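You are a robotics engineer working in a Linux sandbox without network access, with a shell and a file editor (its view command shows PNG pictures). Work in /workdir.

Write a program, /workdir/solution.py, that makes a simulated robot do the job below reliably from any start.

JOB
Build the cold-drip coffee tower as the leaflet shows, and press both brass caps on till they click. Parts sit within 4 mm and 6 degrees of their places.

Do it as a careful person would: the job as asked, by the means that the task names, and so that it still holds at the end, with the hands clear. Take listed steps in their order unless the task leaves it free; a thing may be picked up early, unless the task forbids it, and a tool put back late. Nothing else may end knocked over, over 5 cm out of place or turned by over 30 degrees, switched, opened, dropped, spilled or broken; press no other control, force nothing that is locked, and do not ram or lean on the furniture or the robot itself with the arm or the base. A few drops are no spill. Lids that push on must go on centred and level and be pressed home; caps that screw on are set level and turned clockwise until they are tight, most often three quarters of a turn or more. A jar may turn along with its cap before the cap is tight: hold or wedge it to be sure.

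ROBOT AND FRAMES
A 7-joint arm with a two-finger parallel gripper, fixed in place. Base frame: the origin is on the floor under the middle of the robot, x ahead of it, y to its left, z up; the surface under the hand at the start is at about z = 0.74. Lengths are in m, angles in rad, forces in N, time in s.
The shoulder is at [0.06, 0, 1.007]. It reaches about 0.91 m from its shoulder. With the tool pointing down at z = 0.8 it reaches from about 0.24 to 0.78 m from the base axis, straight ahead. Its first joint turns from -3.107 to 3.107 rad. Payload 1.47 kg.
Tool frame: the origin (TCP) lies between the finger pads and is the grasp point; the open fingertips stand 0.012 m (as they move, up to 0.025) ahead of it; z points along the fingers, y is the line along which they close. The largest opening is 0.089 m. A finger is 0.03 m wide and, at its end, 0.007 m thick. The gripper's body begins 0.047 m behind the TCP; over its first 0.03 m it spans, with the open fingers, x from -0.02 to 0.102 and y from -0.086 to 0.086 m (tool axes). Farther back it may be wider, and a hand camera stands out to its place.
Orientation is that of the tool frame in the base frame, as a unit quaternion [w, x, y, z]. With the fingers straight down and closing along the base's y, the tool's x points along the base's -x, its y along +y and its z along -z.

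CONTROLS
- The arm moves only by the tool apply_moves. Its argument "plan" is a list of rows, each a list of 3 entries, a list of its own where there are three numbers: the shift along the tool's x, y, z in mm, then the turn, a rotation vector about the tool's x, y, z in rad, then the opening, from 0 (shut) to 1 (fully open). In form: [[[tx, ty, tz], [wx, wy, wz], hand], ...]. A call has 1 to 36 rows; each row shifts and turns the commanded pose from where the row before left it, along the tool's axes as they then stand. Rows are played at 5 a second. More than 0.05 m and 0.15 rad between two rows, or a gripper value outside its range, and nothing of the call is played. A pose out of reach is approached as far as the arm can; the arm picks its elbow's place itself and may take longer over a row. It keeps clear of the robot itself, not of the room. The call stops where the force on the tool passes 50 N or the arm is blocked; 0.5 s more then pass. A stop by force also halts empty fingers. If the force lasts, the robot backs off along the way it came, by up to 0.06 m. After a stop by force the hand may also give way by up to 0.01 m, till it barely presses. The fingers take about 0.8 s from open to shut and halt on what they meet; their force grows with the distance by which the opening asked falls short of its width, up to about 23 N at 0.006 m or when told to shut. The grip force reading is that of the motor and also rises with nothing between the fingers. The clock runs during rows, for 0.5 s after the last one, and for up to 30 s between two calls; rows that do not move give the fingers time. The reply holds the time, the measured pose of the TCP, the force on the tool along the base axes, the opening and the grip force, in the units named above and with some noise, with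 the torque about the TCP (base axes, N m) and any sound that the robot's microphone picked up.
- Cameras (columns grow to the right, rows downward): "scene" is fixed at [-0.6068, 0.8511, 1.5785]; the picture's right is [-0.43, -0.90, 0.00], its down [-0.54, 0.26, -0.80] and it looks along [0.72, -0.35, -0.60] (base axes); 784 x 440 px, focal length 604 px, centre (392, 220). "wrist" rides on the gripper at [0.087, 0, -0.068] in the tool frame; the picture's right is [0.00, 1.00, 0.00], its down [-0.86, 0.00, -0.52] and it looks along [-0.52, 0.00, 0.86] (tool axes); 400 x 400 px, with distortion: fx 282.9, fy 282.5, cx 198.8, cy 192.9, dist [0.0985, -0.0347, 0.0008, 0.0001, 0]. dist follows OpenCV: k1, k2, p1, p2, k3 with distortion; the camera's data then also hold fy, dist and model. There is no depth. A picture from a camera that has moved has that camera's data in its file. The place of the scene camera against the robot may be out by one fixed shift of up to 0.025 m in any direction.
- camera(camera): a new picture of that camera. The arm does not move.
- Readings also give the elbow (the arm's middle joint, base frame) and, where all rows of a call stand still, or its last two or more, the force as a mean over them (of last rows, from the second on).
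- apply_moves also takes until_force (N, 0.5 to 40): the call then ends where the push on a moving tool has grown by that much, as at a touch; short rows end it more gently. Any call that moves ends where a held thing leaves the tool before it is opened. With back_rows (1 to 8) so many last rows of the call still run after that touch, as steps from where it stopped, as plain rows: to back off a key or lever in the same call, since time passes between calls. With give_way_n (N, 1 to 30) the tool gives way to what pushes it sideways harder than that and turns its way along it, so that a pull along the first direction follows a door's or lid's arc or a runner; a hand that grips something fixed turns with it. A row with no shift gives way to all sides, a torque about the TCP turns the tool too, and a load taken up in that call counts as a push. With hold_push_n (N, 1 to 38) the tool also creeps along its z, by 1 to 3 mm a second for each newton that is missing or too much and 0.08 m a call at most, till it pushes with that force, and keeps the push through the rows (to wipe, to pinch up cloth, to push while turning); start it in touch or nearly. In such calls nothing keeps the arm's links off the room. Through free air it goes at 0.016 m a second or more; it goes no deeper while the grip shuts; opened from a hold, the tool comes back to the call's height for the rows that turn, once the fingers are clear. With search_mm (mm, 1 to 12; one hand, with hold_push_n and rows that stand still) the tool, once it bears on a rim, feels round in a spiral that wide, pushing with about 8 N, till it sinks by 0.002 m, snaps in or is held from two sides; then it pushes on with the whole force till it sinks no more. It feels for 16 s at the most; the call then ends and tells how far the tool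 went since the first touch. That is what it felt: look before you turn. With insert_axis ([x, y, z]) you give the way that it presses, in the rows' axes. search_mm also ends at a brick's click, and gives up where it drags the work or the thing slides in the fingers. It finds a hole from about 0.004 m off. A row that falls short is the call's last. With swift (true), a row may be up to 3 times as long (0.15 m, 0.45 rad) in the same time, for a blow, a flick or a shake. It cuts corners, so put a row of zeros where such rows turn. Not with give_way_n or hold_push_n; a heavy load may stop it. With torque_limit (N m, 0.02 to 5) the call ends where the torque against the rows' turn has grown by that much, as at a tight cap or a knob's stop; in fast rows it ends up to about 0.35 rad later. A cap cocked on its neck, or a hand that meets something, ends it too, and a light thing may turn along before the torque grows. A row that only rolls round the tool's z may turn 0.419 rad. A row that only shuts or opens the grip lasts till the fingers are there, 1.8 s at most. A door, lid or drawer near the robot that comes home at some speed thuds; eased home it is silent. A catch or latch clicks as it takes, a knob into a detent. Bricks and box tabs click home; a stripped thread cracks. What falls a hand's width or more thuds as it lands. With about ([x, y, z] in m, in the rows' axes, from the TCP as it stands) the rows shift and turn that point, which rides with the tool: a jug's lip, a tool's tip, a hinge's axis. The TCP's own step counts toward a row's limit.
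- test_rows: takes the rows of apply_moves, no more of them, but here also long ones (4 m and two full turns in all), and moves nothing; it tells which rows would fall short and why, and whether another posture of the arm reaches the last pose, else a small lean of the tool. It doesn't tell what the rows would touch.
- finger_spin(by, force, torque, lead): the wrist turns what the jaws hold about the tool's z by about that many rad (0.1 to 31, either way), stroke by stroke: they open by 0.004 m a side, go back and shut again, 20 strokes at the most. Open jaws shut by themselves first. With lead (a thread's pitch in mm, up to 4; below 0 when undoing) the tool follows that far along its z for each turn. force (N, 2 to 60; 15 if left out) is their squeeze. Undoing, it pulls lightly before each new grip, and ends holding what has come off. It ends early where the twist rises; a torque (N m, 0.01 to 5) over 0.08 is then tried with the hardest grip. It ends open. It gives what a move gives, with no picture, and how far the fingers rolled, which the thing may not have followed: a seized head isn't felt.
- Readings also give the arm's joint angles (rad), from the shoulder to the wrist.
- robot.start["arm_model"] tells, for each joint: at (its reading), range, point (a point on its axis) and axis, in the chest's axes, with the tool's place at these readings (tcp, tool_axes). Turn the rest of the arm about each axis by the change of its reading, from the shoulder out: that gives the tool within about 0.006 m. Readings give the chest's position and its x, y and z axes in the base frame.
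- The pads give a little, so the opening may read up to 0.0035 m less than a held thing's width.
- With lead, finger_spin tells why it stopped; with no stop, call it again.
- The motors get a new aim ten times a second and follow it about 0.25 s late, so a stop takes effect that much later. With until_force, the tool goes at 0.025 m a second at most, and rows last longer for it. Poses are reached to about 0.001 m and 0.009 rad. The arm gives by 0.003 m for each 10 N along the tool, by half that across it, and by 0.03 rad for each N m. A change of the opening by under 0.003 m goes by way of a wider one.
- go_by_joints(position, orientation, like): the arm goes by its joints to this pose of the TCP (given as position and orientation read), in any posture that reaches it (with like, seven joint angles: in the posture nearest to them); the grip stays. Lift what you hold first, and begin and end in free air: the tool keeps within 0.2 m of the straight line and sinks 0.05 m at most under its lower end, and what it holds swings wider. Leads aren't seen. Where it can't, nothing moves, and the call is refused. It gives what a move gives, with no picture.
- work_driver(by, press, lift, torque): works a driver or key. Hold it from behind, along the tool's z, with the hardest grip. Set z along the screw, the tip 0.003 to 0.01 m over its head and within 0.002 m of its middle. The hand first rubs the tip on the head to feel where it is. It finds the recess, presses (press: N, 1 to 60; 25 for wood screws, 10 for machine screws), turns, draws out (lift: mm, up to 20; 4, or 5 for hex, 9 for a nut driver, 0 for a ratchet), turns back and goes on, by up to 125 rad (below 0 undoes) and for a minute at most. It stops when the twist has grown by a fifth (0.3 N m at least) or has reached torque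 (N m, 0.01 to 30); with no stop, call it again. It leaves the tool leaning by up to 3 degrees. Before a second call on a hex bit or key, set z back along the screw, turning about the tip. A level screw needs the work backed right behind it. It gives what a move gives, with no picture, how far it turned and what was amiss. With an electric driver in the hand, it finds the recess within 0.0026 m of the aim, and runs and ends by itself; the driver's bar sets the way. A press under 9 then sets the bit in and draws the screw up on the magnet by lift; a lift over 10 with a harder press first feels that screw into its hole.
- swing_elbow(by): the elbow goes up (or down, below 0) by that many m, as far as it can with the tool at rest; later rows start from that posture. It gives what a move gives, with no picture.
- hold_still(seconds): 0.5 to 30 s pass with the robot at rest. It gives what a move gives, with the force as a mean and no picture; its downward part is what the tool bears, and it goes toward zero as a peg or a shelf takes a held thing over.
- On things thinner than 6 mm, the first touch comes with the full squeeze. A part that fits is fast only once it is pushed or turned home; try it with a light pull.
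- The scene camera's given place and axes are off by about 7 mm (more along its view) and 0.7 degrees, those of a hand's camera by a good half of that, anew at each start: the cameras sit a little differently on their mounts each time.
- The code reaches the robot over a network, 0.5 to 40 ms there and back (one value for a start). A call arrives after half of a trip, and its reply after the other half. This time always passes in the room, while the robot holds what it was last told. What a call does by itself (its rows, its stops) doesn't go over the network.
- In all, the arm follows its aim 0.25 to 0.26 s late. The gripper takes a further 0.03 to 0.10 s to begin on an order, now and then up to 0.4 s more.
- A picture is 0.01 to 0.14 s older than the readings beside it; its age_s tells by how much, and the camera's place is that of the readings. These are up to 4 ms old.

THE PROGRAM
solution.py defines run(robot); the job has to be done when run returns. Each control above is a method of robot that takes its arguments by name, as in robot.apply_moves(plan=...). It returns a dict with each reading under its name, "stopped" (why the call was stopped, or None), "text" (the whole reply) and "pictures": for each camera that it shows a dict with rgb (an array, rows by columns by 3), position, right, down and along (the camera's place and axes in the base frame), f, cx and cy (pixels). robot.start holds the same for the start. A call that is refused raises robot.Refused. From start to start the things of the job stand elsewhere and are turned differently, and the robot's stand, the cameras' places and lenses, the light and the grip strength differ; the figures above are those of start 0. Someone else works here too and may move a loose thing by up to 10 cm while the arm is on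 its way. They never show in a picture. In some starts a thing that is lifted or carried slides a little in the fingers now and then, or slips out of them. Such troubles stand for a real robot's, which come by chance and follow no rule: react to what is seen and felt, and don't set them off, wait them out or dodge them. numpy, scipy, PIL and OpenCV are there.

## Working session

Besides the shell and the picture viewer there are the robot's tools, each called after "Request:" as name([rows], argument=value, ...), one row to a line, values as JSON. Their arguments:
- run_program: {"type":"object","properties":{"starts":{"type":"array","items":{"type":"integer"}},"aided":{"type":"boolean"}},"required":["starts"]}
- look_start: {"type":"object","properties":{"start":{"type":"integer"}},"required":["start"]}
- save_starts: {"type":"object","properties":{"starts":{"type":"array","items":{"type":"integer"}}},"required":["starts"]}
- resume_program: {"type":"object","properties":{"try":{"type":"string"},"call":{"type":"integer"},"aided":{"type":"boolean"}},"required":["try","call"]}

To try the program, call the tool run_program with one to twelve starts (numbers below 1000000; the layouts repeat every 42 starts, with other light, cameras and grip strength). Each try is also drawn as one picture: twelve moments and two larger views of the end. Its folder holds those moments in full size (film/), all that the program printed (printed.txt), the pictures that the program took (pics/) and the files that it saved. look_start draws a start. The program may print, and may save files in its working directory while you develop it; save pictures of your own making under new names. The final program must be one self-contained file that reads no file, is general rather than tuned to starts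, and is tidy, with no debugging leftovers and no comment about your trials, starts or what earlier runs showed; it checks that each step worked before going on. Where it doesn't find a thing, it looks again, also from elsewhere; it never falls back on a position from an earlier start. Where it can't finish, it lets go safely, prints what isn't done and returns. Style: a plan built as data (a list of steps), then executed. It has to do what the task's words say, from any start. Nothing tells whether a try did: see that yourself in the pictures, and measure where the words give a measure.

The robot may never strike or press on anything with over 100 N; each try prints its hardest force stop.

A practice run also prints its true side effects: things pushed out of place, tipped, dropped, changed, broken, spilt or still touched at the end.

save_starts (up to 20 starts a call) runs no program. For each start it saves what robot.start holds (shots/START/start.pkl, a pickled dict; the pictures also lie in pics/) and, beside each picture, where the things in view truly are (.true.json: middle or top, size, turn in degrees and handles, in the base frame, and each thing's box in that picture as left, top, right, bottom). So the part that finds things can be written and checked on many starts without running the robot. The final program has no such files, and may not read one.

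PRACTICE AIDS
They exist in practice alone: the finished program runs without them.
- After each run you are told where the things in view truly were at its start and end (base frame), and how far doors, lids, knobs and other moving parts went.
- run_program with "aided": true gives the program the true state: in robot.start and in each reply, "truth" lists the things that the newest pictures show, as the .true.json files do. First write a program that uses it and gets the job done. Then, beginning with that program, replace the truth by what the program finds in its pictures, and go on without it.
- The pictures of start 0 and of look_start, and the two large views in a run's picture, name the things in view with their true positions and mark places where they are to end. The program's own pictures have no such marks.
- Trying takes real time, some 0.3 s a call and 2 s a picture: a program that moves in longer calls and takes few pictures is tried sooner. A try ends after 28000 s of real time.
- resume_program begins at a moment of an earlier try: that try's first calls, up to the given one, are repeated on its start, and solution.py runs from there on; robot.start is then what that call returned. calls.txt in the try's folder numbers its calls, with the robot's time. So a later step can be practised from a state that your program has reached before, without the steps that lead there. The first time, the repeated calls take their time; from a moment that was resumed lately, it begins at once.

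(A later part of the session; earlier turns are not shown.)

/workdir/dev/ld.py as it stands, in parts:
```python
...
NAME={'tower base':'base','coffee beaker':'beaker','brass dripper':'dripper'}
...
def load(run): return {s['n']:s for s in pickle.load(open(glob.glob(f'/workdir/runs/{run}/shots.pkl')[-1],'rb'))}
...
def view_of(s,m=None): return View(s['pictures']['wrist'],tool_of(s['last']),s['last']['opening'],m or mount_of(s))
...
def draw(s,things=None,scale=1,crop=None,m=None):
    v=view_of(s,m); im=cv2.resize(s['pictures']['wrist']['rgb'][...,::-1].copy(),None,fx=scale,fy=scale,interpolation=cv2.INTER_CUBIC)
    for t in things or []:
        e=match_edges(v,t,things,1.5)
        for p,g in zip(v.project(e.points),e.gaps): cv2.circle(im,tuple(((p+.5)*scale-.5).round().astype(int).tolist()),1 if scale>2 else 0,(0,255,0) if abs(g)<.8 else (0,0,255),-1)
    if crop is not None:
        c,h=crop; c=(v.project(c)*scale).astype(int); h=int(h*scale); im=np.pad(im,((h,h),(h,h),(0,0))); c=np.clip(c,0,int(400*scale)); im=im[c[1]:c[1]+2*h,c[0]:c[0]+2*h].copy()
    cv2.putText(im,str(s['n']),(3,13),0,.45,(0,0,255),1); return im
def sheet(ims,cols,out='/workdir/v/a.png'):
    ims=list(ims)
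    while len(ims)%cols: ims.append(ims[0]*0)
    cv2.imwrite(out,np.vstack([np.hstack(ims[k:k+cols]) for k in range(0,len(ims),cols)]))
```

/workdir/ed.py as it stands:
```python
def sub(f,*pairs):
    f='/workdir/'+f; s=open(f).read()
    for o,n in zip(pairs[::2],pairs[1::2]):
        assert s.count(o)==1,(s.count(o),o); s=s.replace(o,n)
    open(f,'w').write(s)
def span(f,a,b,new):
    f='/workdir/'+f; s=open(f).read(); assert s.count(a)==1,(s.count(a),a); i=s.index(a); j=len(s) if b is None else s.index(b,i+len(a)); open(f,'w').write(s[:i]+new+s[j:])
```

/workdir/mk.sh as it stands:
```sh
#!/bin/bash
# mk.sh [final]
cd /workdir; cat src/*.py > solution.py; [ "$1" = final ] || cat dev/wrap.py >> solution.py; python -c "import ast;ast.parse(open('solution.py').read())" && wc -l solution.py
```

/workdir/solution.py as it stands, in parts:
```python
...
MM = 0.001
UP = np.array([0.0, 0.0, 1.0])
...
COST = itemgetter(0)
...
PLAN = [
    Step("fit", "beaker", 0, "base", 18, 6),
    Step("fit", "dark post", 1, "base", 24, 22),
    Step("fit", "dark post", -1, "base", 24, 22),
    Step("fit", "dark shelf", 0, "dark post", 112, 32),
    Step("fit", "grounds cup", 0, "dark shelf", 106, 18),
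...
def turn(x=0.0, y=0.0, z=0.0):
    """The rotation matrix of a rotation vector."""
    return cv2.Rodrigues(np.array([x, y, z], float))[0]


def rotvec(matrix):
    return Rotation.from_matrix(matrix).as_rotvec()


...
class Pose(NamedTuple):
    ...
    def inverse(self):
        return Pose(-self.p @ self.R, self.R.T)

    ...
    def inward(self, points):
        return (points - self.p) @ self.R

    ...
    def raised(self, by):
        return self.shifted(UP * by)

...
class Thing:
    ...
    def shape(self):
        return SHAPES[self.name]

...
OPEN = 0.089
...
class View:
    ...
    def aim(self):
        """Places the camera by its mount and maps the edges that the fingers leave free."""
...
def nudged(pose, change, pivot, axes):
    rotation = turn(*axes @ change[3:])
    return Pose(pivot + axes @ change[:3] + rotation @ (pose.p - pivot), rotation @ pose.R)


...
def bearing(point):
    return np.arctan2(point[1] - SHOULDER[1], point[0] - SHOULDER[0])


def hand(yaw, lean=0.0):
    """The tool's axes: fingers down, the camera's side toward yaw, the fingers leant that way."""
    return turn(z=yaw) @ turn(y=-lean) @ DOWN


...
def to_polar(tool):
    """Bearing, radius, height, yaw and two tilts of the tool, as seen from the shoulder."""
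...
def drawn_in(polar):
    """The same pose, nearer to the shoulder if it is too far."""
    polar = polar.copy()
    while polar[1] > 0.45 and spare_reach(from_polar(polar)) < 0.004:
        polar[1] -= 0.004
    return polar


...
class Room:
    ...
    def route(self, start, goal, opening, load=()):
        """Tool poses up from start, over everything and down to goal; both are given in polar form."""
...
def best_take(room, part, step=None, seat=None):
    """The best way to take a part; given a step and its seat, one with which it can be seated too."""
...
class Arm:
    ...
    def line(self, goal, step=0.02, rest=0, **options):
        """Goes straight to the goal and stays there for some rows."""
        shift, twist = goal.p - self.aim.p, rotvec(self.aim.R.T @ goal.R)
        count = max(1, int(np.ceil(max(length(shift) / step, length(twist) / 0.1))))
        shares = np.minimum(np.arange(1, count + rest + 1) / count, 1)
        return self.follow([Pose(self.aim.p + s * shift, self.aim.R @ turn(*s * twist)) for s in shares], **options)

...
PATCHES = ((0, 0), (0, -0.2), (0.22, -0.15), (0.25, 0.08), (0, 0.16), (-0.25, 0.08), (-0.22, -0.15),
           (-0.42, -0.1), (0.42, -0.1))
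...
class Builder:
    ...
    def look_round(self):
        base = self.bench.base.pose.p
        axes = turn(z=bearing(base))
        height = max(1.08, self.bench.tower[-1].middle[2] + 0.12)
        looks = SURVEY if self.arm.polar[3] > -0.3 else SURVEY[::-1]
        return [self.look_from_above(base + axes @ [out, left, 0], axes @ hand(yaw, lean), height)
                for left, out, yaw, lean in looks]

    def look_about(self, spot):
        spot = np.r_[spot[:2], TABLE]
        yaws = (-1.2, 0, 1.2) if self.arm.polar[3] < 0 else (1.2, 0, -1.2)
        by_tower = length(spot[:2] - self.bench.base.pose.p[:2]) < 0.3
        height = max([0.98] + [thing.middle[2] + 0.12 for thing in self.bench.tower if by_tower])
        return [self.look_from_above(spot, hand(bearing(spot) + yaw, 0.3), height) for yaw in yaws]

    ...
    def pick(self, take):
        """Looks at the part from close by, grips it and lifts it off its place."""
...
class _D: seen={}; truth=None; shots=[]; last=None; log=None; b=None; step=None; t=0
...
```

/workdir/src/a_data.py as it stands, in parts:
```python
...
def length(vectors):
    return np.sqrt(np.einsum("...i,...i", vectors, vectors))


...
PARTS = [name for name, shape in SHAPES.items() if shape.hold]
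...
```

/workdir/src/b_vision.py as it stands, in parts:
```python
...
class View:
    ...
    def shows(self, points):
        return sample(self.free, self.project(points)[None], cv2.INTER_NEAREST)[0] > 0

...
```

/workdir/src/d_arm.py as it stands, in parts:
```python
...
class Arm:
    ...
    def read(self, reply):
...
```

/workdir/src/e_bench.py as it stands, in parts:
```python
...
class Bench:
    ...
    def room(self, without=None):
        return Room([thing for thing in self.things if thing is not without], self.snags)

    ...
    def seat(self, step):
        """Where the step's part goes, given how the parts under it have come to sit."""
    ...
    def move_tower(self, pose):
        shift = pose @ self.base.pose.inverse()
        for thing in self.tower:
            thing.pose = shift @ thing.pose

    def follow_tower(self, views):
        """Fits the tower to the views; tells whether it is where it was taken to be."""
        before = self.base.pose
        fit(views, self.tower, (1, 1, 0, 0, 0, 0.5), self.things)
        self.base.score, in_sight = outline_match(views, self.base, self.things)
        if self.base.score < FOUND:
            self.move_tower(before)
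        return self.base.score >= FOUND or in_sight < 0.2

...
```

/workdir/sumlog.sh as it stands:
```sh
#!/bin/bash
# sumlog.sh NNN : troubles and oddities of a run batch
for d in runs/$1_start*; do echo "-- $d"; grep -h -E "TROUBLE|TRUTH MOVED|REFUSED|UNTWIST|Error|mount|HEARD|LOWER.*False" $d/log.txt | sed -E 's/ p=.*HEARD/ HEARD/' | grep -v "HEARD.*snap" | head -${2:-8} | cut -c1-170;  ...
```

```bash
cd /workdir; ./sumlog.sh 013
```

```text
-- runs/013_start11
  56.3 mount [-2.6 -1.4 -0.2] [ 1.7 10.8 -1. ] 1.0000 missing [] cpu 20.718112113
 134.9     LOWER dark post False [ 0.5  1.3 19.3]
 360.3 TROUBLE the tower is not as it was
 403.3 TROUBLE the tower is not as it was
 554.5 TROUBLE the tower is not as it was
 601.4 TROUBLE the tower is not as it was
 648.3 TROUBLE the tower is not as it was
scipy.spatial._qhull.QhullError: QH6154 Qhull precision error: Initial simplex is flat (facet 1 is coplanar with the interior point)
-- runs/013_start14
  55.8 mount [-4.8  0.8  2.2] [ 2.8  0.2 -5.6] 0.9993 missing [] cpu 20.221352205
  55.8 #25 TRUTH MOVED pale shelf to [375. 681. 748.] tilt 0
  67.0 TROUBLE the pale shelf is not where it was
  67.0 #27 TRUTH MOVED pale shelf to [388. 674. 747.] tilt 3
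 130.7     LOWER dark post False [-0.6  2.6 26.2]
 136.7     LOWER dark post False [-0.   0.6 27.8]
 278.6     LOWER mesh filter False [0.1 2.6 2.9]
 431.6 TROUBLE the arm was stopped on its way: stopped in row 1: the held thing left the tool; the commanded pose is now the measured one
-- runs/013_start15
  56.3 mount [-4.1 -1.   3.6] [-4.5 -7.  -3.4] 1.0008 missing [] cpu 21.229948201
 122.1 #53 TRUTH MOVED beaker to [226. 560. 781.] tilt 0
 125.4 TROUBLE the beaker is not where it was
 182.6     LOWER dark post False [ 0.7 -0.1 22.8]
 190.1     LOWER dark post False [-0.1 -0.2 25.6]
 197.2     LOWER dark post False [ 0.3  0.9 25.6]
 204.1     LOWER dark post False [-0.8 -0.5 22.3]
 211.4     LOWER dark post False [-0.2  0.7 25. ]
-- runs/013_start4
  57.3 mount [-1.2  5.6  3.9] [-7.1 -2.6  2.1] 0.9992 missing [] cpu 21.224998005
-- runs/013_start8
  58.1 mount [-0.1  2.5  0.9] [ 1.7 -8.9 -0.3] 1.0007 missing [] cpu 20.787898034
 363.3 #206 go_over<travel<seat_held n=12 HEARD thud
 363.3 TROUBLE the arm was stopped on its way: stopped in row 12: the held thing left the tool; the commanded pose is now the measured one
 417.1 TROUBLE the pale post can't be reached
 427.8 TROUBLE the pale post can't be reached
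 442.1 TROUBLE the pale post can't be reached
 455.9 TROUBLE the pale post can't be reached
 469.6 TROUBLE the pale post can't be reached
-- runs/013_start9
  56.1 mount [-1.  -0.2 -1.6] [-6.4  3.   4.2] 0.9999 missing [] cpu 21.084975684
  75.0 #33 TRUTH MOVED drip ring to [426. 252. 750.] tilt 0
  77.1 TROUBLE the arm was stopped on its way: stopped in row 8: the held thing left the tool; the commanded pose is now the measured one
 148.6 UNTWIST [16.1 -1.7  0.5 17.3  0.1 15.8 -0.1] [  19.6  417.6 1139.5] None
 191.5 UNTWIST [ 7.1 -1.6  0.2 17.2  0.1 15.8 -0.1] [ 371.9  282.4 1138.2] None
 219.7 TROUBLE no beaker is in sight
 288.9 UNTWIST [15.2 -1.8  0.4 17.3  0.1 15.8 -0.1] [  58.8  419.5 1141.5] None
 337.9 UNTWIST [ 5.9 -1.7  1.3 17.3  0.2 15.8 -0.1] [ 371.   282.2 1138.7] None
```

```bash
cd /workdir && for s in 8 9 14; do echo "-- $s"; grep -B4 -A1 "TROUBLE.*held thing left" runs/013_start$s/log.txt | cut -c1-210; grep "TRUTH MOVED" runs/013_start$s/log.txt | head; done; python - <<'E'
exec(open('/workdir/dev/ld.py').read())
S=load('013_start9'); print([x for x in S[39]['truth'] if 'beaker' in x['name']] if 39 in S else sorted(S)[:30])
E
```

```text
-- 8
 357.4 #203 pick<fit<build n=3 p=[655.7 398.4 828.4] err=[-0.   1.   0.3] 0.2d F=[-0.4  0.  -0.8] w=33.8/34 {'until_force': 4}   
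 358.7 #204 pick<fit<build n=2 p=[655.8 398.3 828.6] err=[0.1 0.9 0.5] 0.2d F=[-0.1  0.   0.2] w=21.7/0    
 360.1 #205 pick<fit<build n=4 p=[655.6 398.2 862.6] err=[-0.1  0.8 -0.5] 0.2d F=[-0.5  0.1 -0.1] w=21.7/0    
 363.3 #206 go_over<travel<seat_held n=12 p=[447.  447.8 985.2] err=[ 0.8 -0.6  0.6] 0.2d F=[-0.5  0.1  0.3] w=0.3/0  stopped in row 12: the held thing left the tool  HEARD thud
 363.3 TROUBLE the arm was stopped on its way: stopped in row 12: the held thing left the tool; the commanded pose is now the measured one
 364.7 #207 recover<build n=4 p=[ 446.6  447.5 1025.6] err=[-0.4 -0.3  0.4] 0.2d F=[-0.3 -0.7  0.3] w=0.3/0    
-- 9
  73.7 #31 pick<fit<build n=2 p=[289.2 359.8 817.7] err=[-0.9  0.5  0.2] 0.2d F=[-0.1 -0.1  0.3] w=55.3/0    
  75.0 #32 pick<fit<build n=4 p=[290.5 360.8 852.7] err=[0.4 1.5 0.2] 0.3d F=[-0.2  0.2 -0.2] w=55.3/0    
  75.0 #33 TRUTH MOVED drip ring to [426. 252. 750.] tilt 0
  77.1 #33 go_over<travel<seat_held n=13 p=[298.3 465.3 909.1] err=[  0.4 -72.3  47.4] 0.5d F=[-1.1 -0.1 -1. ] w=0.0/0  stopped in row 8: the held thing left the tool  
  77.1 TROUBLE the arm was stopped on its way: stopped in row 8: the held thing left the tool; the commanded pose is now the measured one
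  78.6 #34 recover<build n=5 p=[300.8 464.6 951. ] err=[ 2.5 -0.7  1.9] 0.4d F=[-0.6 -0.4 -0.9] w=0.0/0    
  75.0 #33 TRUTH MOVED drip ring to [426. 252. 750.] tilt 0
-- 14
 428.2 #244 pick<fit<build n=2 p=[385.3 277.5 770.9] err=[1.3 1.  0.8] 0.2d F=[ 0.4 -0.4 -0.9] w=34.1/34 {'until_force': 4}   
 429.5 #245 pick<fit<build n=2 p=[385.3 277.5 771. ] err=[1.3 1.  0.9] 0.2d F=[-0.1 -0.3  0.1] w=22.0/0    
 430.8 #246 pick<fit<build n=4 p=[385.2 277.4 804.5] err=[ 1.2  0.9 -0.6] 0.2d F=[-0.1  0.   0. ] w=0.0/0    
 431.6 #247 go_over<travel<seat_held n=16 p=[386.3 278.2 805.9] err=[  33.6 -263.3 -211.1] 21.8d F=[-0.1 -0.6 -0.6] w=0.0/0  stopped in row 1: the held thing left the tool  
 431.6 TROUBLE the arm was stopped on its way: stopped in row 1: the held thing left the tool; the commanded pose is now the measured one
 433.1 #248 recover<build n=5 p=[385.7 277.7 844.1] err=[-0.6 -0.5 -1.8] 0.2d F=[-0.3  1.   0.6] w=0.0/0    
--
 506.4 #296 pick<fit<build n=2 p=[641.  522.7 790.7] err=[ 0.3  0.7 -0.2] 0.1d F=[ 0.2  0.4 -0.4] w=53.0/54 {'until_force': 4}   
 507.7 #297 pick<fit<build n=2 p=[641.  522.8 790.4] err=[ 0.3  0.8 -0.5] 0.1d F=[ 0.1  0.2 -0. ] w=41.6/0    
 509.1 #298 pick<fit<build n=4 p=[640.2 522.  823.8] err=[-0.5  0.  -2.1] 0.1d F=[ 0.9 -0.2  0.8] w=31.2/0    
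 510.1 #299 go_over<travel<seat_held n=21 p=[633.6 515.5 801.2] err=[ 335.3   21.9 -226.2] 8.0d F=[-0.2 -1.2 -5.2] w=0.1/0  stopped in row 2: the held thing left the tool  
 510.1 TROUBLE the arm was stopped on its way: stopped in row 2: the held thing left the tool; the commanded pose is now the measured one
 511.6 #300 recover<build n=5 p=[637.2 518.5 866.6] err=[ 3.6  3.  25.4] 2.0d F=[ 0.4 -0.6 -0.9] w=0.1/0  it fell short  
  55.8 #25 TRUTH MOVED pale shelf to [375. 681. 748.] tilt 0
  67.0 #27 TRUTH MOVED pale shelf to [388. 674. 747.] tilt 3
[2, 4, 6, 8, 10, 12, 14, 16, 18, 20, 22, 24, 26, 29, 36, 38, 40, 42, 44, 46, 48, 50, 52, 54, 56, 58, 60, 62, 64, 66]
```

```bash
cd /workdir && awk '/== fit dark post/{c++} c>=1' runs/013_start15/log.txt | grep -E "HELD|LOWER|TAKE|follow_tower|TROUBLE|SEATED|set_down|near|==" | head -44 | cut -c1-190; echo; grep -B3 "TROUBLE the tower" runs/013_start11/log.txt | cut -c1-190
```

```text
 162.2 == fit dark post 1
 162.2     TAKE dark post cost 0.2/0.0 [ 0.  0. 87.] [0. 0.] w 34 spare 128 yaw -0.1
 178.2     HELD dark post moved [-6.6 -0.5 -1.3] [ 0.4 -5.6  0.1] s=0.68/0.52 tilt 5.6 dT=[ 0.2 -1.7  0.1] tiltT=1
 178.2     fit follow_tower base moved [ 0.1 -0.2 -0. ] [-0.   0.   0.1] s=0.79/0.78 tilt 0.0 dT=[ 0.3 -0.3  0.4] tiltT=0
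 182.6     LOWER dark post False [ 0.7 -0.1 22.8]
 185.3     HELD dark post moved [ 0.  -0.1 -3.1] [ 0.1 -0.2  0. ] s=0.72/0.48 tilt 0.3 dT=[-0.7 -1.   3.2] tiltT=5
 185.3     fit follow_tower base moved [-0.2 -0.  -0. ] [-0.  0.  0.] s=0.64/0.72 tilt 0.0 dT=[ 0.1 -0.4  0.4] tiltT=0
 190.1     LOWER dark post False [-0.1 -0.2 25.6]
 192.5     HELD dark post moved [-0.7  0.1 -0.1] [-0.1 -0.6 -0. ] s=0.72/0.48 tilt 0.6 dT=[-0.7 -0.8  3.2] tiltT=5
 192.5     fit follow_tower base moved [ 0.3 -0.1 -0. ] [-0.  0.  0.] s=0.71/0.70 tilt 0.0 dT=[ 0.4 -0.5  0.4] tiltT=0
 197.2     LOWER dark post False [ 0.3  0.9 25.6]
 199.7     HELD dark post moved [-1.4  0.1  2.9] [-0.1 -0.9  0. ] s=0.73/0.52 tilt 0.8 dT=[-0.9 -1.8  0. ] tiltT=4
 199.7     fit follow_tower base moved [-0.  -0.2 -0. ] [-0.  0. -0.] s=0.77/0.69 tilt 0.0 dT=[ 0.3 -0.7  0.4] tiltT=0
 204.1     LOWER dark post False [-0.8 -0.5 22.3]
 206.8     HELD dark post moved [-0.6 -0.  -2.7] [ 0.  -0.8  0. ] s=0.76/0.49 tilt 0.6 dT=[-0.4 -1.8  2.4] tiltT=4
 206.8     fit follow_tower base moved [-0.3  0.3  0. ] [-0.  0. -0.] s=0.77/0.74 tilt 0.0 dT=[-0.  -0.4  0.4] tiltT=0
 211.4     LOWER dark post False [-0.2  0.7 25. ]
 213.9     HELD dark post moved [-1.1  0.  -0.1] [-0.1 -1.   0. ] s=0.77/0.49 tilt 0.9 dT=[-0.4 -1.7  2.7] tiltT=3
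 213.9     fit follow_tower base moved [-0.1  0.2  0. ] [-0.   0.   0.1] s=0.80/0.73 tilt 0.0 dT=[-0.1 -0.2  0.4] tiltT=0
 218.4     LOWER dark post False [ 0.7  0.7 24.8]
 220.8     HELD dark post moved [-0.8  0.1 -0.1] [-0.1 -0.7  0. ] s=0.76/0.49 tilt 0.8 dT=[-0.3 -1.1  1.8] tiltT=3
 220.8     fit follow_tower base moved [ 0.3 -0.   0. ] [-0.  0. -0.] s=0.79/0.71 tilt 0.0 dT=[ 0.2 -0.2  0.4] tiltT=0
 225.6     LOWER dark post False [ 0.4 -0.4 24.6]
 226.9 TROUBLE the dark post will not go onto its seat
 231.1 #138 go_over<travel<set_down n=10 p=[210.8 464.  855.8] err=[-1.5  0.4  0.7] 0.4d F=[ 0.2  0.5 -0.6] w=21.6/0    
 233.9 #139 set_down<recover<build n=15 p=[212.  464.  827.8] err=[-0.3  0.4 14.7] 0.3d F=[0.3 0.4 0.1] w=21.6/0 {'until_force': 4} stopped in row 12: TOUCH  
 235.1 #140 let_go<set_down<recover n=2 p=[212.  463.9 827.7] err=[-0.2  0.2 -0.1] 0.3d F=[-0.1  0.1  0.1] w=33.6/34    
 237.2 #141 let_go<set_down<recover n=8 p=[212.  463.8 905.5] err=[-0.2  0.1 -0.3] 0.3d F=[-0.7 -0.5 -1. ] w=33.6/34    
 238.7 #142 let_go<set_down<recover n=2 p=[212.  463.9 905.7] err=[-0.1  0.2 -0. ] 0.2d F=[-0.3 -0.1  0.2] w=89.0/89    
 238.7 #143 look set_down<recover<build
 238.7     near dark post s=0.88 at [214.6 470.1 800.9] tilt 0.1 dT=[-0.4  0.1 -1.1] tiltT=0 off [ 1.4  3.8 -0.5]
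 249.0     fit follow_tower base moved [0. 0. 0.] [ 0.   0.  -0.3] s=0.90/2.81 tilt 0.0 dT=[ 0.2 -0.1  0.4] tiltT=0
 249.0     fit follow_tower base moved [0. 0. 0.] [ 0.   0.  -0.3] s=0.90/2.81 tilt 0.0 dT=[ 0.2 -0.1  0.4] tiltT=0
 249.0     fit follow_tower base moved [ 0.6 -0.6  0. ] [-0.  -0.  -0.3] s=0.49/2.79 tilt 0.0 dT=[ 9.8 -9.8  0.4] tiltT=0
 249.0     fit follow_tower base moved [ 0.2 -0.1  0. ] [-0.  -0.  -0.3] s=0.49/2.88 tilt 0.0 dT=[-8.6  8.7  0.4] tiltT=0
 249.0     fit follow_tower base moved [-0.4  0.3  0. ] [ 0.   0.  -0.3] s=0.45/2.79 tilt 0.0 dT=[ 17.8 -17.8   0.4] tiltT=0
 249.0 == fit dark post 1
 249.0     TAKE dark post cost 0.2/0.0 [ 0.  0. 87.] [0. 0.] w 34 spare 224 yaw 0.0
 267.9     HELD dark post moved [-6.2 -0.1 -3.5] [ 0.  -5.2  0. ] s=0.73/0.50 tilt 5.1 dT=[-0.2 -1.6  2.5] tiltT=0
 267.9     fit follow_tower base moved [ 0.5 -0.3 -0. ] [-0.   0.   0.2] s=0.81/0.78 tilt 0.0 dT=[ 0.7 -0.4  0.4] tiltT=0
 272.6     LOWER dark post False [ 0.6  0.3 25. ]
 275.2     HELD dark post moved [-0.3 -0.   0.3] [ 0.  -0.3  0. ] s=0.74/0.50 tilt 0.1 dT=[ 0.  -1.5  1.8] tiltT=4
 275.2     fit follow_tower base moved [-0.2 -0.3 -0. ] [-0.   0.   0.1] s=0.70/0.71 tilt 0.0 dT=[ 0.6 -0.7  0.4] tiltT=0
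 279.7     LOWER dark post False [ 0.4  0.4 24.9]

 360.3 #223 look seat_held<fit<build
 360.3     HELD brass cap moved [-0.2 -0.  -0.4] [-0.  -1.3  0. ] s=0.62/0.55 tilt 1.5 dT=[ 0.3 -0.8  0.4] tiltT=0
 360.3     fit follow_tower base moved [-0.1 -0.1  0. ] [-0.   0.   0.1] s=0.33/0.52 tilt 0.0 dT=[-0.6  0.8  0.4] tiltT=0
 360.3 TROUBLE the tower is not as it was
--
 403.3 #246 look seat_held<fit<build
 403.3     HELD brass cap moved [-0.1 -0.  -0.5] [-0.  -0.7  0. ] s=0.65/0.55 tilt 0.8 dT=[-0.1 -0.4  0.3] tiltT=0
 403.3     fit follow_tower base moved [-0.2 -0.4  0. ] [0.  0.  0.1] s=0.38/0.52 tilt 0.0 dT=[-0.4  0.6  0.4] tiltT=0
 403.3 TROUBLE the tower is not as it was
--
 554.5 #341 look seat_held<fit<build
 554.5     HELD flask lid moved [-0.   0.1 -0.3] [-0.2 -0.   0. ] s=0.68/0.48 tilt 0.1 dT=[-0.8 -0.2  0. ] tiltT=0
 554.5     fit follow_tower base moved [-0.2  0.   0. ] [-0.   0.  -0.1] s=0.34/0.39 tilt 0.0 dT=[-0.6  1.1  0.4] tiltT=0
 554.5 TROUBLE the tower is not as it was
--
 601.4 #364 look seat_held<fit<build
 601.4     HELD flask lid moved [-0.1  0.  -0.8] [-0.  -0.3  0. ] s=0.64/0.50 tilt 0.3 dT=[ 0.1 -0.   0.2] tiltT=0
 601.4     fit follow_tower base moved [-0.1  0.   0. ] [-0.   0.  -0.1] s=0.27/0.40 tilt 0.0 dT=[-0.6  1.1  0.4] tiltT=0
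 601.4 TROUBLE the tower is not as it was
--
 648.3 #387 look seat_held<fit<build
 648.3     HELD flask lid moved [-0.1  0.  -0.6] [-0.  -0.2 -0. ] s=0.65/0.48 tilt 0.3 dT=[-0.5 -0.4  0.5] tiltT=0
 648.3     fit follow_tower base moved [-0.1 -0.4 -0. ] [-0.  0.  0.] s=0.31/0.40 tilt 0.0 dT=[-0.6  0.6  0.4] tiltT=0
 648.3 TROUBLE the tower is not as it was
```

```bash
cd /workdir && cat > /tmp/t.py <<'E'
exec(open('/workdir/dev/ld.py').read())
ims=[]
for run,name,c,n0 in (('013_start8','pale post',[.581,.428,.753],206),('013_start9','beaker',[.374,.334,.77],34),('013_start14','dripper',[.658,.506,.758],300)):
    S=load(run); c=np.array(c); k=0
    for n in sorted(S):
        if n<=n0: continue
        v=view_of(S[n])
        if v.shows(c[None])[0] and k<5:
            if k==0: print([x for x in S[n]['truth'] if length(c-x['centre'])<.01])
            ims.append(draw(S[n],None,2.4,(c,65))); k+=1
    while k<5: ims.append(ims[0]*0); k+=1
sheet(ims,5)
E
python /tmp/t.py; grep -A12 "== fit dripper" runs/013_start14/log.txt | head -16 | cut -c1-200
```

```text
[{'name': 'pale post', 'centre': [0.581, 0.428, 0.753], 'size': [0.022, 0.022, 0.102], 'yaw': -101.0, 'tilt': 90, 'foot_top_z': [0.738, 0.767]}]
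[{'name': 'coffee beaker', 'centre': [0.374, 0.334, 0.77], 'size': [0.056, 0.056, 0.078], 'yaw': -123.0, 'tilt': 90, 'foot_top_z': [0.739, 0.801]}]
[{'name': 'brass dripper', 'centre': [0.658, 0.506, 0.758], 'size': [0.042, 0.042, 0.036], 'yaw': -134.0, 'tilt': 66, 'foot_top_z': [0.726, 0.791]}]
 496.5 == fit dripper 0
 496.5     TAKE dripper cost 5.4/1.6 [-4.7  0.  49.6] [  0.  -21.5] w 54 spare 22 yaw 0.1
 501.1 #291 go_over<travel<pick n=18 p=[643.6 521.8 846.9] err=[ 1.3 -1.9  1.9] 0.1d F=[ 0.4  0.3 -0.6] w=88.7/89    
 501.1 #292 look pick<fit<build
 501.1     fit sight dripper moved [ 0.1 -0.2 -0. ] [ 0. -0. -0.] s=0.74/0.75 tilt 0.1 dT=[-0.3 -0.1  0.4] tiltT=0
 502.4 #293 pick<fit<build n=2 p=[643.6 521.8 846.2] err=[ 0.9 -1.3  0.7] 0.0d F=[-0.1 -0.2  0.3] w=53.0/54    
 505.3 #294 pick<fit<build n=12 p=[642.9 525.  792.6] err=[ 1.3  1.7 -1.4] 0.2d F=[ 0.5 -0.3 -0.1] w=53.0/54 {'until_force': 4}   
 505.3 #295 look pick<fit<build
 505.3     fit sight dripper moved [-0.  -0.1 -0. ] [ 0.1 -0.1 -0. ] s=0.78/1.49 tilt 0.2 dT=[-0.3 -0.2  0.4] tiltT=0
 506.4 #296 pick<fit<build n=2 p=[641.  522.7 790.7] err=[ 0.3  0.7 -0.2] 0.1d F=[ 0.2  0.4 -0.4] w=53.0/54 {'until_force': 4}   
 507.7 #297 pick<fit<build n=2 p=[641.  522.8 790.4] err=[ 0.3  0.8 -0.5] 0.1d F=[ 0.1  0.2 -0. ] w=41.6/0    
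 509.1 #298 pick<fit<build n=4 p=[640.2 522.  823.8] err=[-0.5  0.  -2.1] 0.1d F=[ 0.9 -0.2  0.8] w=31.2/0    
 510.1 #299 go_over<travel<seat_held n=21 p=[633.6 515.5 801.2] err=[ 335.3   21.9 -226.2] 8.0d F=[-0.2 -1.2 -5.2] w=0.1/0  stopped in row 2: the held thing left the tool  
--
 548.3 == fit dripper 0
 552.0 #323 go_over<travel<look_from_above n=13 p=[ 309.5  489.4 1087.3] err=[-0.4  0.4  1.4] 0.2d F=[-0.2 -0.1  0.4] w=89.0/89    
```

View /workdir/v/a.png

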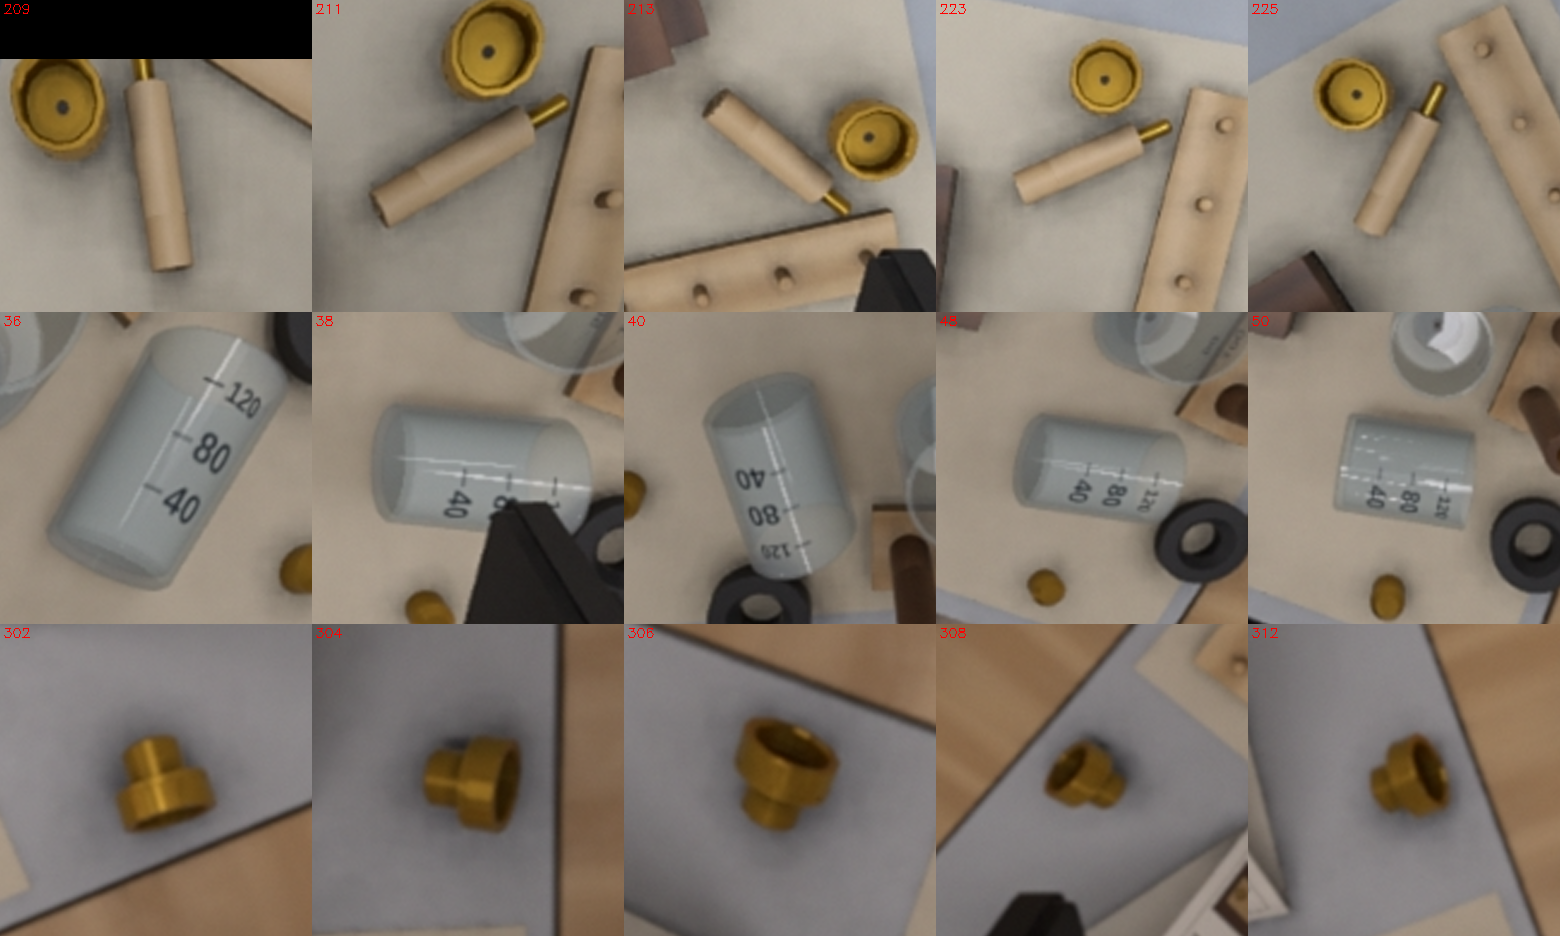

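View /workdir/runs/013_start14/film.png

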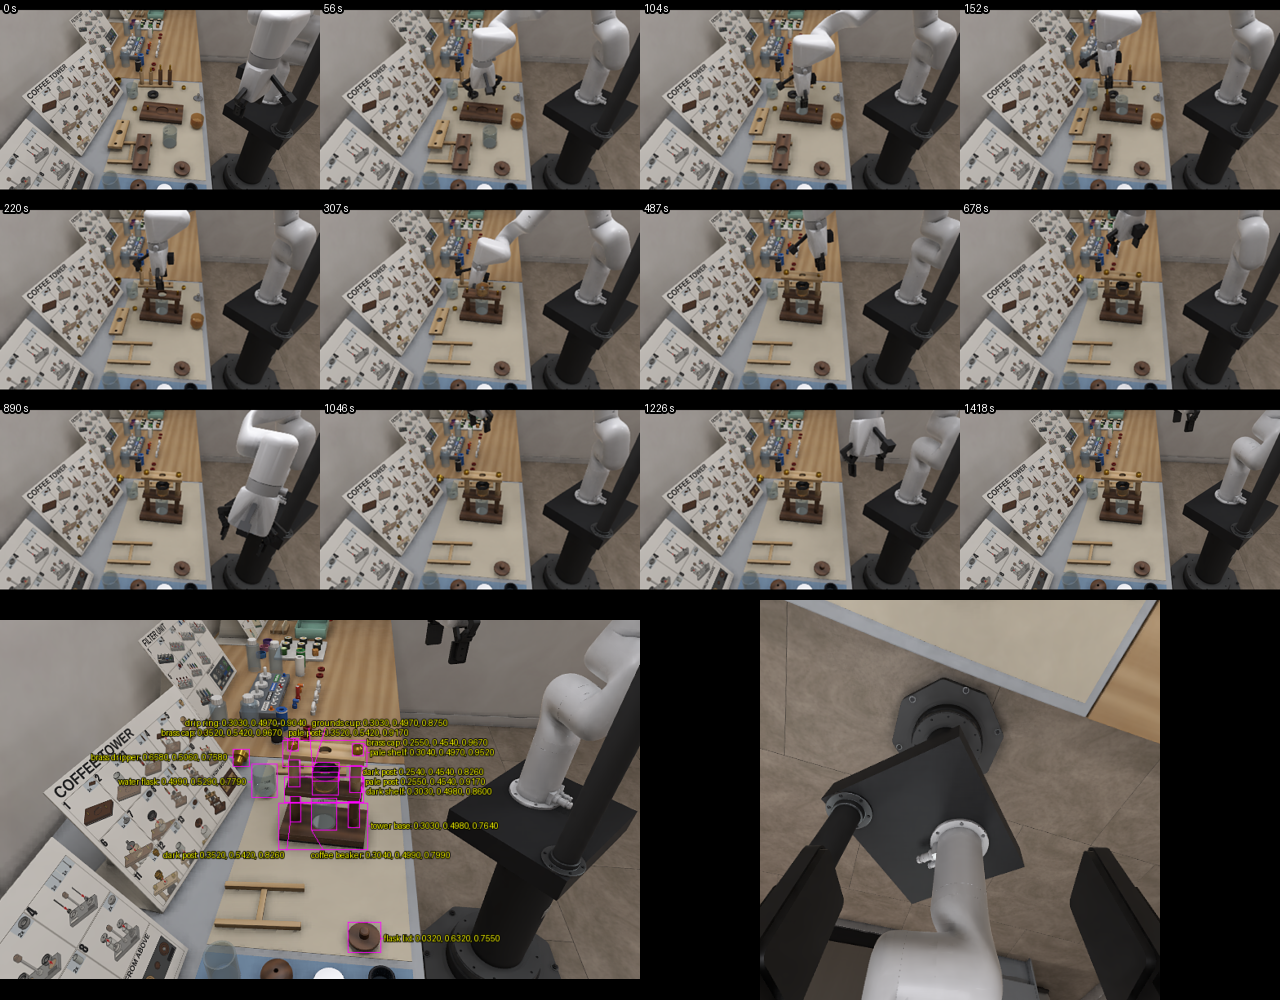

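```bash
cd /workdir && python - <<'E'
from ed import *
sub('src/e_bench.py','''        shift = pose @ self.base.pose.inverse()
        for thing in self.tower:
            thing.pose = shift @ thing.pose
''','''        before = self.base.pose
        for thing in self.tower:
            thing.pose = nudged(thing.pose, np.r_[pose.p - before.p, 0, 0, pose.yaw - before.yaw], before.p, np.eye(3))
''')
E
cat > dev/dropall.py <<'E'

def _build(b):
    rng=np.random.default_rng(int(b.bench.base.pose.p[0]*1e6)); arm,bench=b.arm,b.bench
    for step in [s for s in PLAN if s.action=='fit']:
        _D.step=step
        try:
            parts=[t for t in bench.loose if t.name==step.part]
            if not parts: continue
            take=min((best_take(bench.room(p),p) for p in parts),key=COST)
            if take.cost>8: continue
            b.pick(take)
            tool=(bench.seat(step)@Pose(b.in_part.p,np.eye(3))); goal=Pose(tool.p+UP*.04,hand(bearing(tool.p)+rng.uniform(-1.3,1.3)))
            tools=bench.room(b.held).route(arm.polar,drawn_in(to_polar(goal)),arm.opening,b.in_part.inward(b.held.shape.hull))
            k=int(rng.integers(0,max(1,len(tools)-6))); path=[arm.aim,*tools[:k+4]]
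            moves=[x.inverse()@y for x,y in zip(path,path[1:])]
            arm.read(b.robot.apply_moves(plan=[[(m.p/MM).tolist(),rotvec(m.R).tolist(),0 if i<k else min(1,(arm.opening+.008)/OPEN)] for i,m in enumerate(moves)]))
            arm.aim=arm.pose; bench.loose.remove(b.held)
        except Trouble:
            if b.held in bench.loose: bench.loose.remove(b.held)
            arm.jaws=OPEN; arm.line(arm.aim.raised(.05))
        b.held=None; arm.jaws=OPEN
    _D.step=('after',); b.look_round()
    axes=turn(z=bearing(bench.base.pose.p))
    for left,out in PATCHES[:7]: b.look_about(bench.base.pose.p+axes@[out,left,0])
    PLAN.clear()
Builder.build=_build
E
./mk.sh && cat dev/dropall.py >> solution.py
```

```text
1600 solution.py
```

Request:
run_program(starts=[1,2,3,11], aided=true)

```text
start 1: the program ran to its end; ended at 350 s after 208 calls; force stops 0; side effects: none; picture: runs/014_start1/film.png
truly, at the start (base frame, m): tower base middle [0.353, 0.431, 0.764], turned -51.0 degrees; coffee beaker middle [0.17, 0.471, 0.781], turned 49.0 degrees; dark post middle [0.47, 0.201, 0.809], turned -45.0 degrees; pale post middle [0.54, 0.272, 0.8], turned -45.0 degrees; dark post middle [0.505, 0.236, 0.809], turned -45.0 degrees; pale post middle [0.575, 0.307, 0.8], turned -45.0 degrees; dark shelf middle [0.2, 0.56, 0.759], turned -42.0 degrees; pale shelf middle [0.262, 0.628, 0.759], turned -42.0 degrees; grounds cup middle [0.226, 0.385, 0.769], turned -63.0 degrees; mesh filter middle [0.415, 0.137, 0.756], turned 132.0 degrees; drip ring middle [0.3, 0.259, 0.75], turned -33.0 degrees; brass dripper middle [0.486, 0.31, 0.76], turned 138.0 degrees; water flask middle [0.5, 0.47, 0.779], turned 71.0 degrees; flask lid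 middle [0.082, 0.528, 0.755], turned -12.0 degrees; brass cap middle [0.368, 0.187, 0.75], turned 70.0 degrees; brass cap middle [0.383, 0.246, 0.75], turned 15.0 degrees
truly, at the end (base frame, m): tower base middle [0.353, 0.431, 0.764], turned -51.0 degrees; coffee beaker middle [0.157, 0.438, 0.77], turned 119.0 degrees; dark post middle [0.471, 0.2, 0.809], turned -60.0 degrees; pale post middle [0.541, 0.271, 0.8], turned -30.0 degrees; dark post middle [0.407, 0.402, 0.826], turned -42.0 degrees; pale post middle [0.576, 0.307, 0.8], turned -45.0 degrees; dark shelf middle [0.251, 0.532, 0.763], turned -11.0 degrees; pale shelf middle [0.253, 0.628, 0.759], turned -28.0 degrees; grounds cup middle [0.244, 0.402, 0.769], turned -101.0 degrees; mesh filter middle [0.351, 0.143, 0.756], turned 130.0 degrees; drip ring middle [0.3, 0.259, 0.75], turned -29.0 degrees; brass dripper middle [0.503, 0.297, 0.761], turned 147.0 degrees; water flask middle [0.471, 0.553, 0.769], turned -17.0 degrees; flask lid middle [0.086, 0.527, 0.755], turned -10.0 degrees; brass cap middle [0.368, 0.186, 0.75], turned 67.0 degrees; brass cap middle [0.387, 0.261, 0.75], turned 15.0 degrees
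t 350.1 pics 69 cpu 27

start 2: the program ran to its end; ended at 359 s after 214 calls; force stops 0; side effects: cd cup broken; picture: runs/014_start2/film.png
truly, at the start (base frame, m): tower base middle [0.343, 0.435, 0.764], turned -45.0 degrees; coffee beaker middle [0.121, 0.459, 0.781], turned -37.0 degrees; dark post middle [0.453, 0.259, 0.809], turned -45.0 degrees; pale post middle [0.523, 0.33, 0.8], turned -45.0 degrees; dark post middle [0.488, 0.294, 0.809], turned -45.0 degrees; pale post middle [0.558, 0.366, 0.8], turned -45.0 degrees; dark shelf middle [0.183, 0.581, 0.759], turned -26.0 degrees; pale shelf middle [0.287, 0.645, 0.758], turned 129.0 degrees; grounds cup middle [0.214, 0.285, 0.769], turned 141.0 degrees; mesh filter middle [0.408, 0.31, 0.756], turned 134.0 degrees; drip ring middle [0.32, 0.2, 0.75], turned 35.0 degrees; brass dripper middle [0.299, 0.314, 0.76], turned -39.0 degrees; water flask middle [0.444, 0.155, 0.779], turned 35.0 degrees; flask lid middle [0.043, 0.51, 0.755], turned 79.0 degrees; brass cap middle [0.236, 0.413, 0.75], turned 148.0 degrees; brass cap middle [0.371, 0.116, 0.75], turned -84.0 degrees
truly, at the end (base frame, m): tower base middle [0.343, 0.435, 0.764], turned -45.0 degrees; coffee beaker middle [0.122, 0.463, 0.781], turned -38.0 degrees; dark post middle [0.453, 0.258, 0.809], turned -55.0 degrees; pale post middle [0.523, 0.33, 0.8], turned -33.0 degrees; dark post middle [0.445, 0.351, 0.767], turned -121.0 degrees; pale post middle [0.558, 0.366, 0.8], turned -31.0 degrees; dark shelf middle [0.188, 0.575, 0.759], turned -23.0 degrees; pale shelf middle [0.292, 0.646, 0.757], turned 120.0 degrees; mesh filter middle [0.408, 0.31, 0.756], turned 134.0 degrees; drip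 ring middle [0.324, 0.199, 0.75], turned 34.0 degrees; brass dripper middle [0.279, 0.357, 0.76], turned -13.0 degrees; water flask middle [0.377, 0.159, 0.77], turned -133.0 degrees; flask lid middle [0.042, 0.518, 0.755], turned 76.0 degrees; brass cap middle [0.235, 0.413, 0.75], turned 145.0 degrees; brass cap middle [0.37, 0.117, 0.75], turned -85.0 degrees
t 359.3 pics 70 cpu 26

start 3: the program ran to its end; ended at 349 s after 203 calls; force stops 0; side effects: cd cup broken; picture: runs/014_start3/film.png
truly, at the start (base frame, m): tower base middle [0.401, 0.431, 0.764], turned -52.0 degrees; coffee beaker middle [0.185, 0.446, 0.781], turned -51.0 degrees; dark post middle [0.555, 0.23, 0.809], turned -45.0 degrees; pale post middle [0.626, 0.301, 0.8], turned -45.0 degrees; dark post middle [0.59, 0.265, 0.809], turned -45.0 degrees; pale post middle [0.661, 0.336, 0.8], turned -45.0 degrees; dark shelf middle [0.23, 0.553, 0.759], turned -39.0 degrees; pale shelf middle [0.288, 0.624, 0.759], turned -39.0 degrees; grounds cup middle [0.22, 0.35, 0.769], turned -64.0 degrees; mesh filter middle [0.476, 0.522, 0.756], turned -21.0 degrees; drip ring middle [0.383, 0.26, 0.75], turned -52.0 degrees; brass dripper middle [0.468, 0.219, 0.76], turned 111.0 degrees; water flask middle [0.591, 0.393, 0.779], turned 113.0 degrees; flask lid middle [0.126, 0.51, 0.755], turned 11.0 degrees; brass cap middle [0.139, 0.395, 0.749], turned -141.0 degrees; brass cap middle [0.605, 0.203, 0.75], turned -167.0 degrees
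truly, at the end (base frame, m): tower base middle [0.401, 0.431, 0.764], turned -52.0 degrees; coffee beaker middle [0.253, 0.444, 0.781], turned -53.0 degrees; dark post middle [0.505, 0.361, 0.752], turned 164.0 degrees; pale post middle [0.577, 0.349, 0.755], turned -160.0 degrees; dark post middle [0.59, 0.265, 0.809], turned -66.0 degrees; pale post middle [0.603, 0.389, 0.753], turned 48.0 degrees; dark shelf middle [0.229, 0.553, 0.759], turned -42.0 degrees; pale shelf middle [0.34, 0.564, 0.767], turned 2.0 degrees; grounds cup middle [-8.339, -4.515, -59.976], turned 6.0 degrees; mesh filter middle [0.47, 0.519, 0.756], turned -45.0 degrees; drip ring middle [0.387, 0.264, 0.75], turned -51.0 degrees; brass dripper middle [0.467, 0.22, 0.76], turned 107.0 degrees; water flask middle [0.507, 0.458, 0.778], turned -110.0 degrees; flask lid middle [0.126, 0.511, 0.755], turned 6.0 degrees; brass cap middle [0.107, 0.472, 0.75], turned -127.0 degrees; brass cap middle [0.605, 0.203, 0.75], turned -167.0 degrees
t 349.4 pics 68 cpu 27

start 11: the program ran to its end; ended at 334 s after 196 calls; force stops 0; side effects: none; picture: runs/014_start11/film.png
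truly, at the start (base frame, m): tower base middle [0.324, 0.479, 0.764], turned -50.0 degrees; coffee beaker middle [0.077, 0.48, 0.781], turned -102.0 degrees; dark post middle [0.439, 0.275, 0.809], turned -41.0 degrees; pale post middle [0.505, 0.35, 0.8], turned -41.0 degrees; dark post middle [0.472, 0.312, 0.809], turned -41.0 degrees; pale post middle [0.539, 0.387, 0.8], turned -41.0 degrees; dark shelf middle [0.135, 0.602, 0.759], turned 99.0 degrees; pale shelf middle [0.206, 0.685, 0.759], turned -48.0 degrees; grounds cup middle [0.201, 0.414, 0.769], turned -63.0 degrees; mesh filter middle [0.215, 0.315, 0.756], turned 148.0 degrees; drip ring middle [0.363, 0.189, 0.75], turned 109.0 degrees; brass dripper middle [0.499, 0.229, 0.759], turned -78.0 degrees; water flask middle [0.656, 0.386, 0.777], turned 75.0 degrees; flask lid middle [-0.001, 0.553, 0.755], turned -47.0 degrees; brass cap middle [0.262, 0.359, 0.75], turned 37.0 degrees; brass cap middle [0.46, 0.393, 0.75], turned -27.0 degrees
truly, at the end (base frame, m): tower base middle [0.324, 0.479, 0.764], turned -50.0 degrees; coffee beaker middle [0.155, 0.455, 0.769], turned 111.0 degrees; dark post middle [0.439, 0.274, 0.809], turned -28.0 degrees; pale post middle [0.464, 0.479, 0.77], turned -60.0 degrees; dark post middle [0.446, 0.372, 0.756], turned 31.0 degrees; pale post middle [0.539, 0.387, 0.8], turned -41.0 degrees; dark shelf middle [0.143, 0.603, 0.759], turned 93.0 degrees; pale shelf middle [0.205, 0.681, 0.759], turned -56.0 degrees; grounds cup middle [0.201, 0.413, 0.769], turned -61.0 degrees; mesh filter middle [0.215, 0.315, 0.756], turned 148.0 degrees; drip ring middle [0.36, 0.195, 0.75], turned 108.0 degrees; brass dripper middle [0.543, 0.204, 0.758], turned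 -97.0 degrees; water flask middle [0.659, 0.387, 0.777], turned 76.0 degrees; flask lid middle [0.082, 0.576, 0.755], turned -44.0 degrees; brass cap middle [0.287, 0.264, 0.75], turned 46.0 degrees; brass cap middle [0.46, 0.393, 0.75], turned -28.0 degrees
t 334.1 pics 66 cpu 26
```

```bash
cd /workdir && cat > /tmp/t.py <<'E'
exec(open('/workdir/dev/ld.py').read())
ims=[]
for run in sorted(glob.glob('runs/014_*')):
    S=load(run[5:]); A=[s for s in S.values() if s['step']==('after',)]
    T={}
    for s in A:
        for x in s['truth']:
            n=NAME.get(x['name'],x['name'])
            if n in PARTS: T[n,tuple(np.round(x['centre'],2))]=x
    print(run,[(k[0],x['tilt'],round(x['centre'][2]*1000-741.4)) for k,x in sorted(T.items())])
    ims+=[draw(A[i],None,1) for i in (1,3,5,6)]
sheet(ims,4)
E
python /tmp/t.py
```

```text
runs/014_start1 [('beaker', 90, 29), ('brass cap', 0, 9), ('brass cap', 0, 9), ('dark post', 0, 85), ('dark post', 0, 68), ('dark shelf', 10, 22), ('drip ring', 0, 9), ('dripper', 57, 20), ('flask lid', 0, 14), ('grounds cup', 0, 28), ('mesh filter', 0, 15), ('pale post', 0, 59), ('pale post', 0, 59), ('pale shelf', 0, 18), ('water flask', 90, 28)]
runs/014_start11 [('beaker', 90, 28), ('brass cap', 0, 9), ('brass cap', 0, 9), ('dark post', 0, 68), ('dark post', 97, 15), ('dark shelf', 0, 18), ('drip ring', 0, 9), ('dripper', 66, 17), ('flask lid', 0, 14), ('grounds cup', 0, 28), ('mesh filter', 0, 15), ('pale post', 95, 29), ('pale post', 0, 59), ('pale shelf', 0, 18), ('water flask', 0, 36)]
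runs/014_start2 [('beaker', 0, 40), ('brass cap', 0, 9), ('brass cap', 0, 9), ('dark post', 84, 26), ('dark post', 0, 68), ('dark shelf', 0, 18), ('drip ring', 0, 9), ('dripper', 66, 19), ('flask lid', 0, 14), ('grounds cup', 70, -60732), ('mesh filter', 0, 15), ('pale post', 0, 59), ('pale post', 0, 59), ('pale shelf', 7, 16), ('water flask', 90, 29)]
runs/014_start3 [('beaker', 0, 40), ('brass cap', 0, 9), ('brass cap', 0, 9), ('dark post', 90, 11), ('dark post', 0, 68), ('dark shelf', 0, 18), ('drip ring', 0, 9), ('dripper', 0, 19), ('flask lid', 0, 14), ('grounds cup', 25, -60717), ('mesh filter', 0, 15), ('pale post', 96, 14), ('pale post', 90, 12), ('pale shelf', 18, 26), ('water flask', 45, 37)]
```

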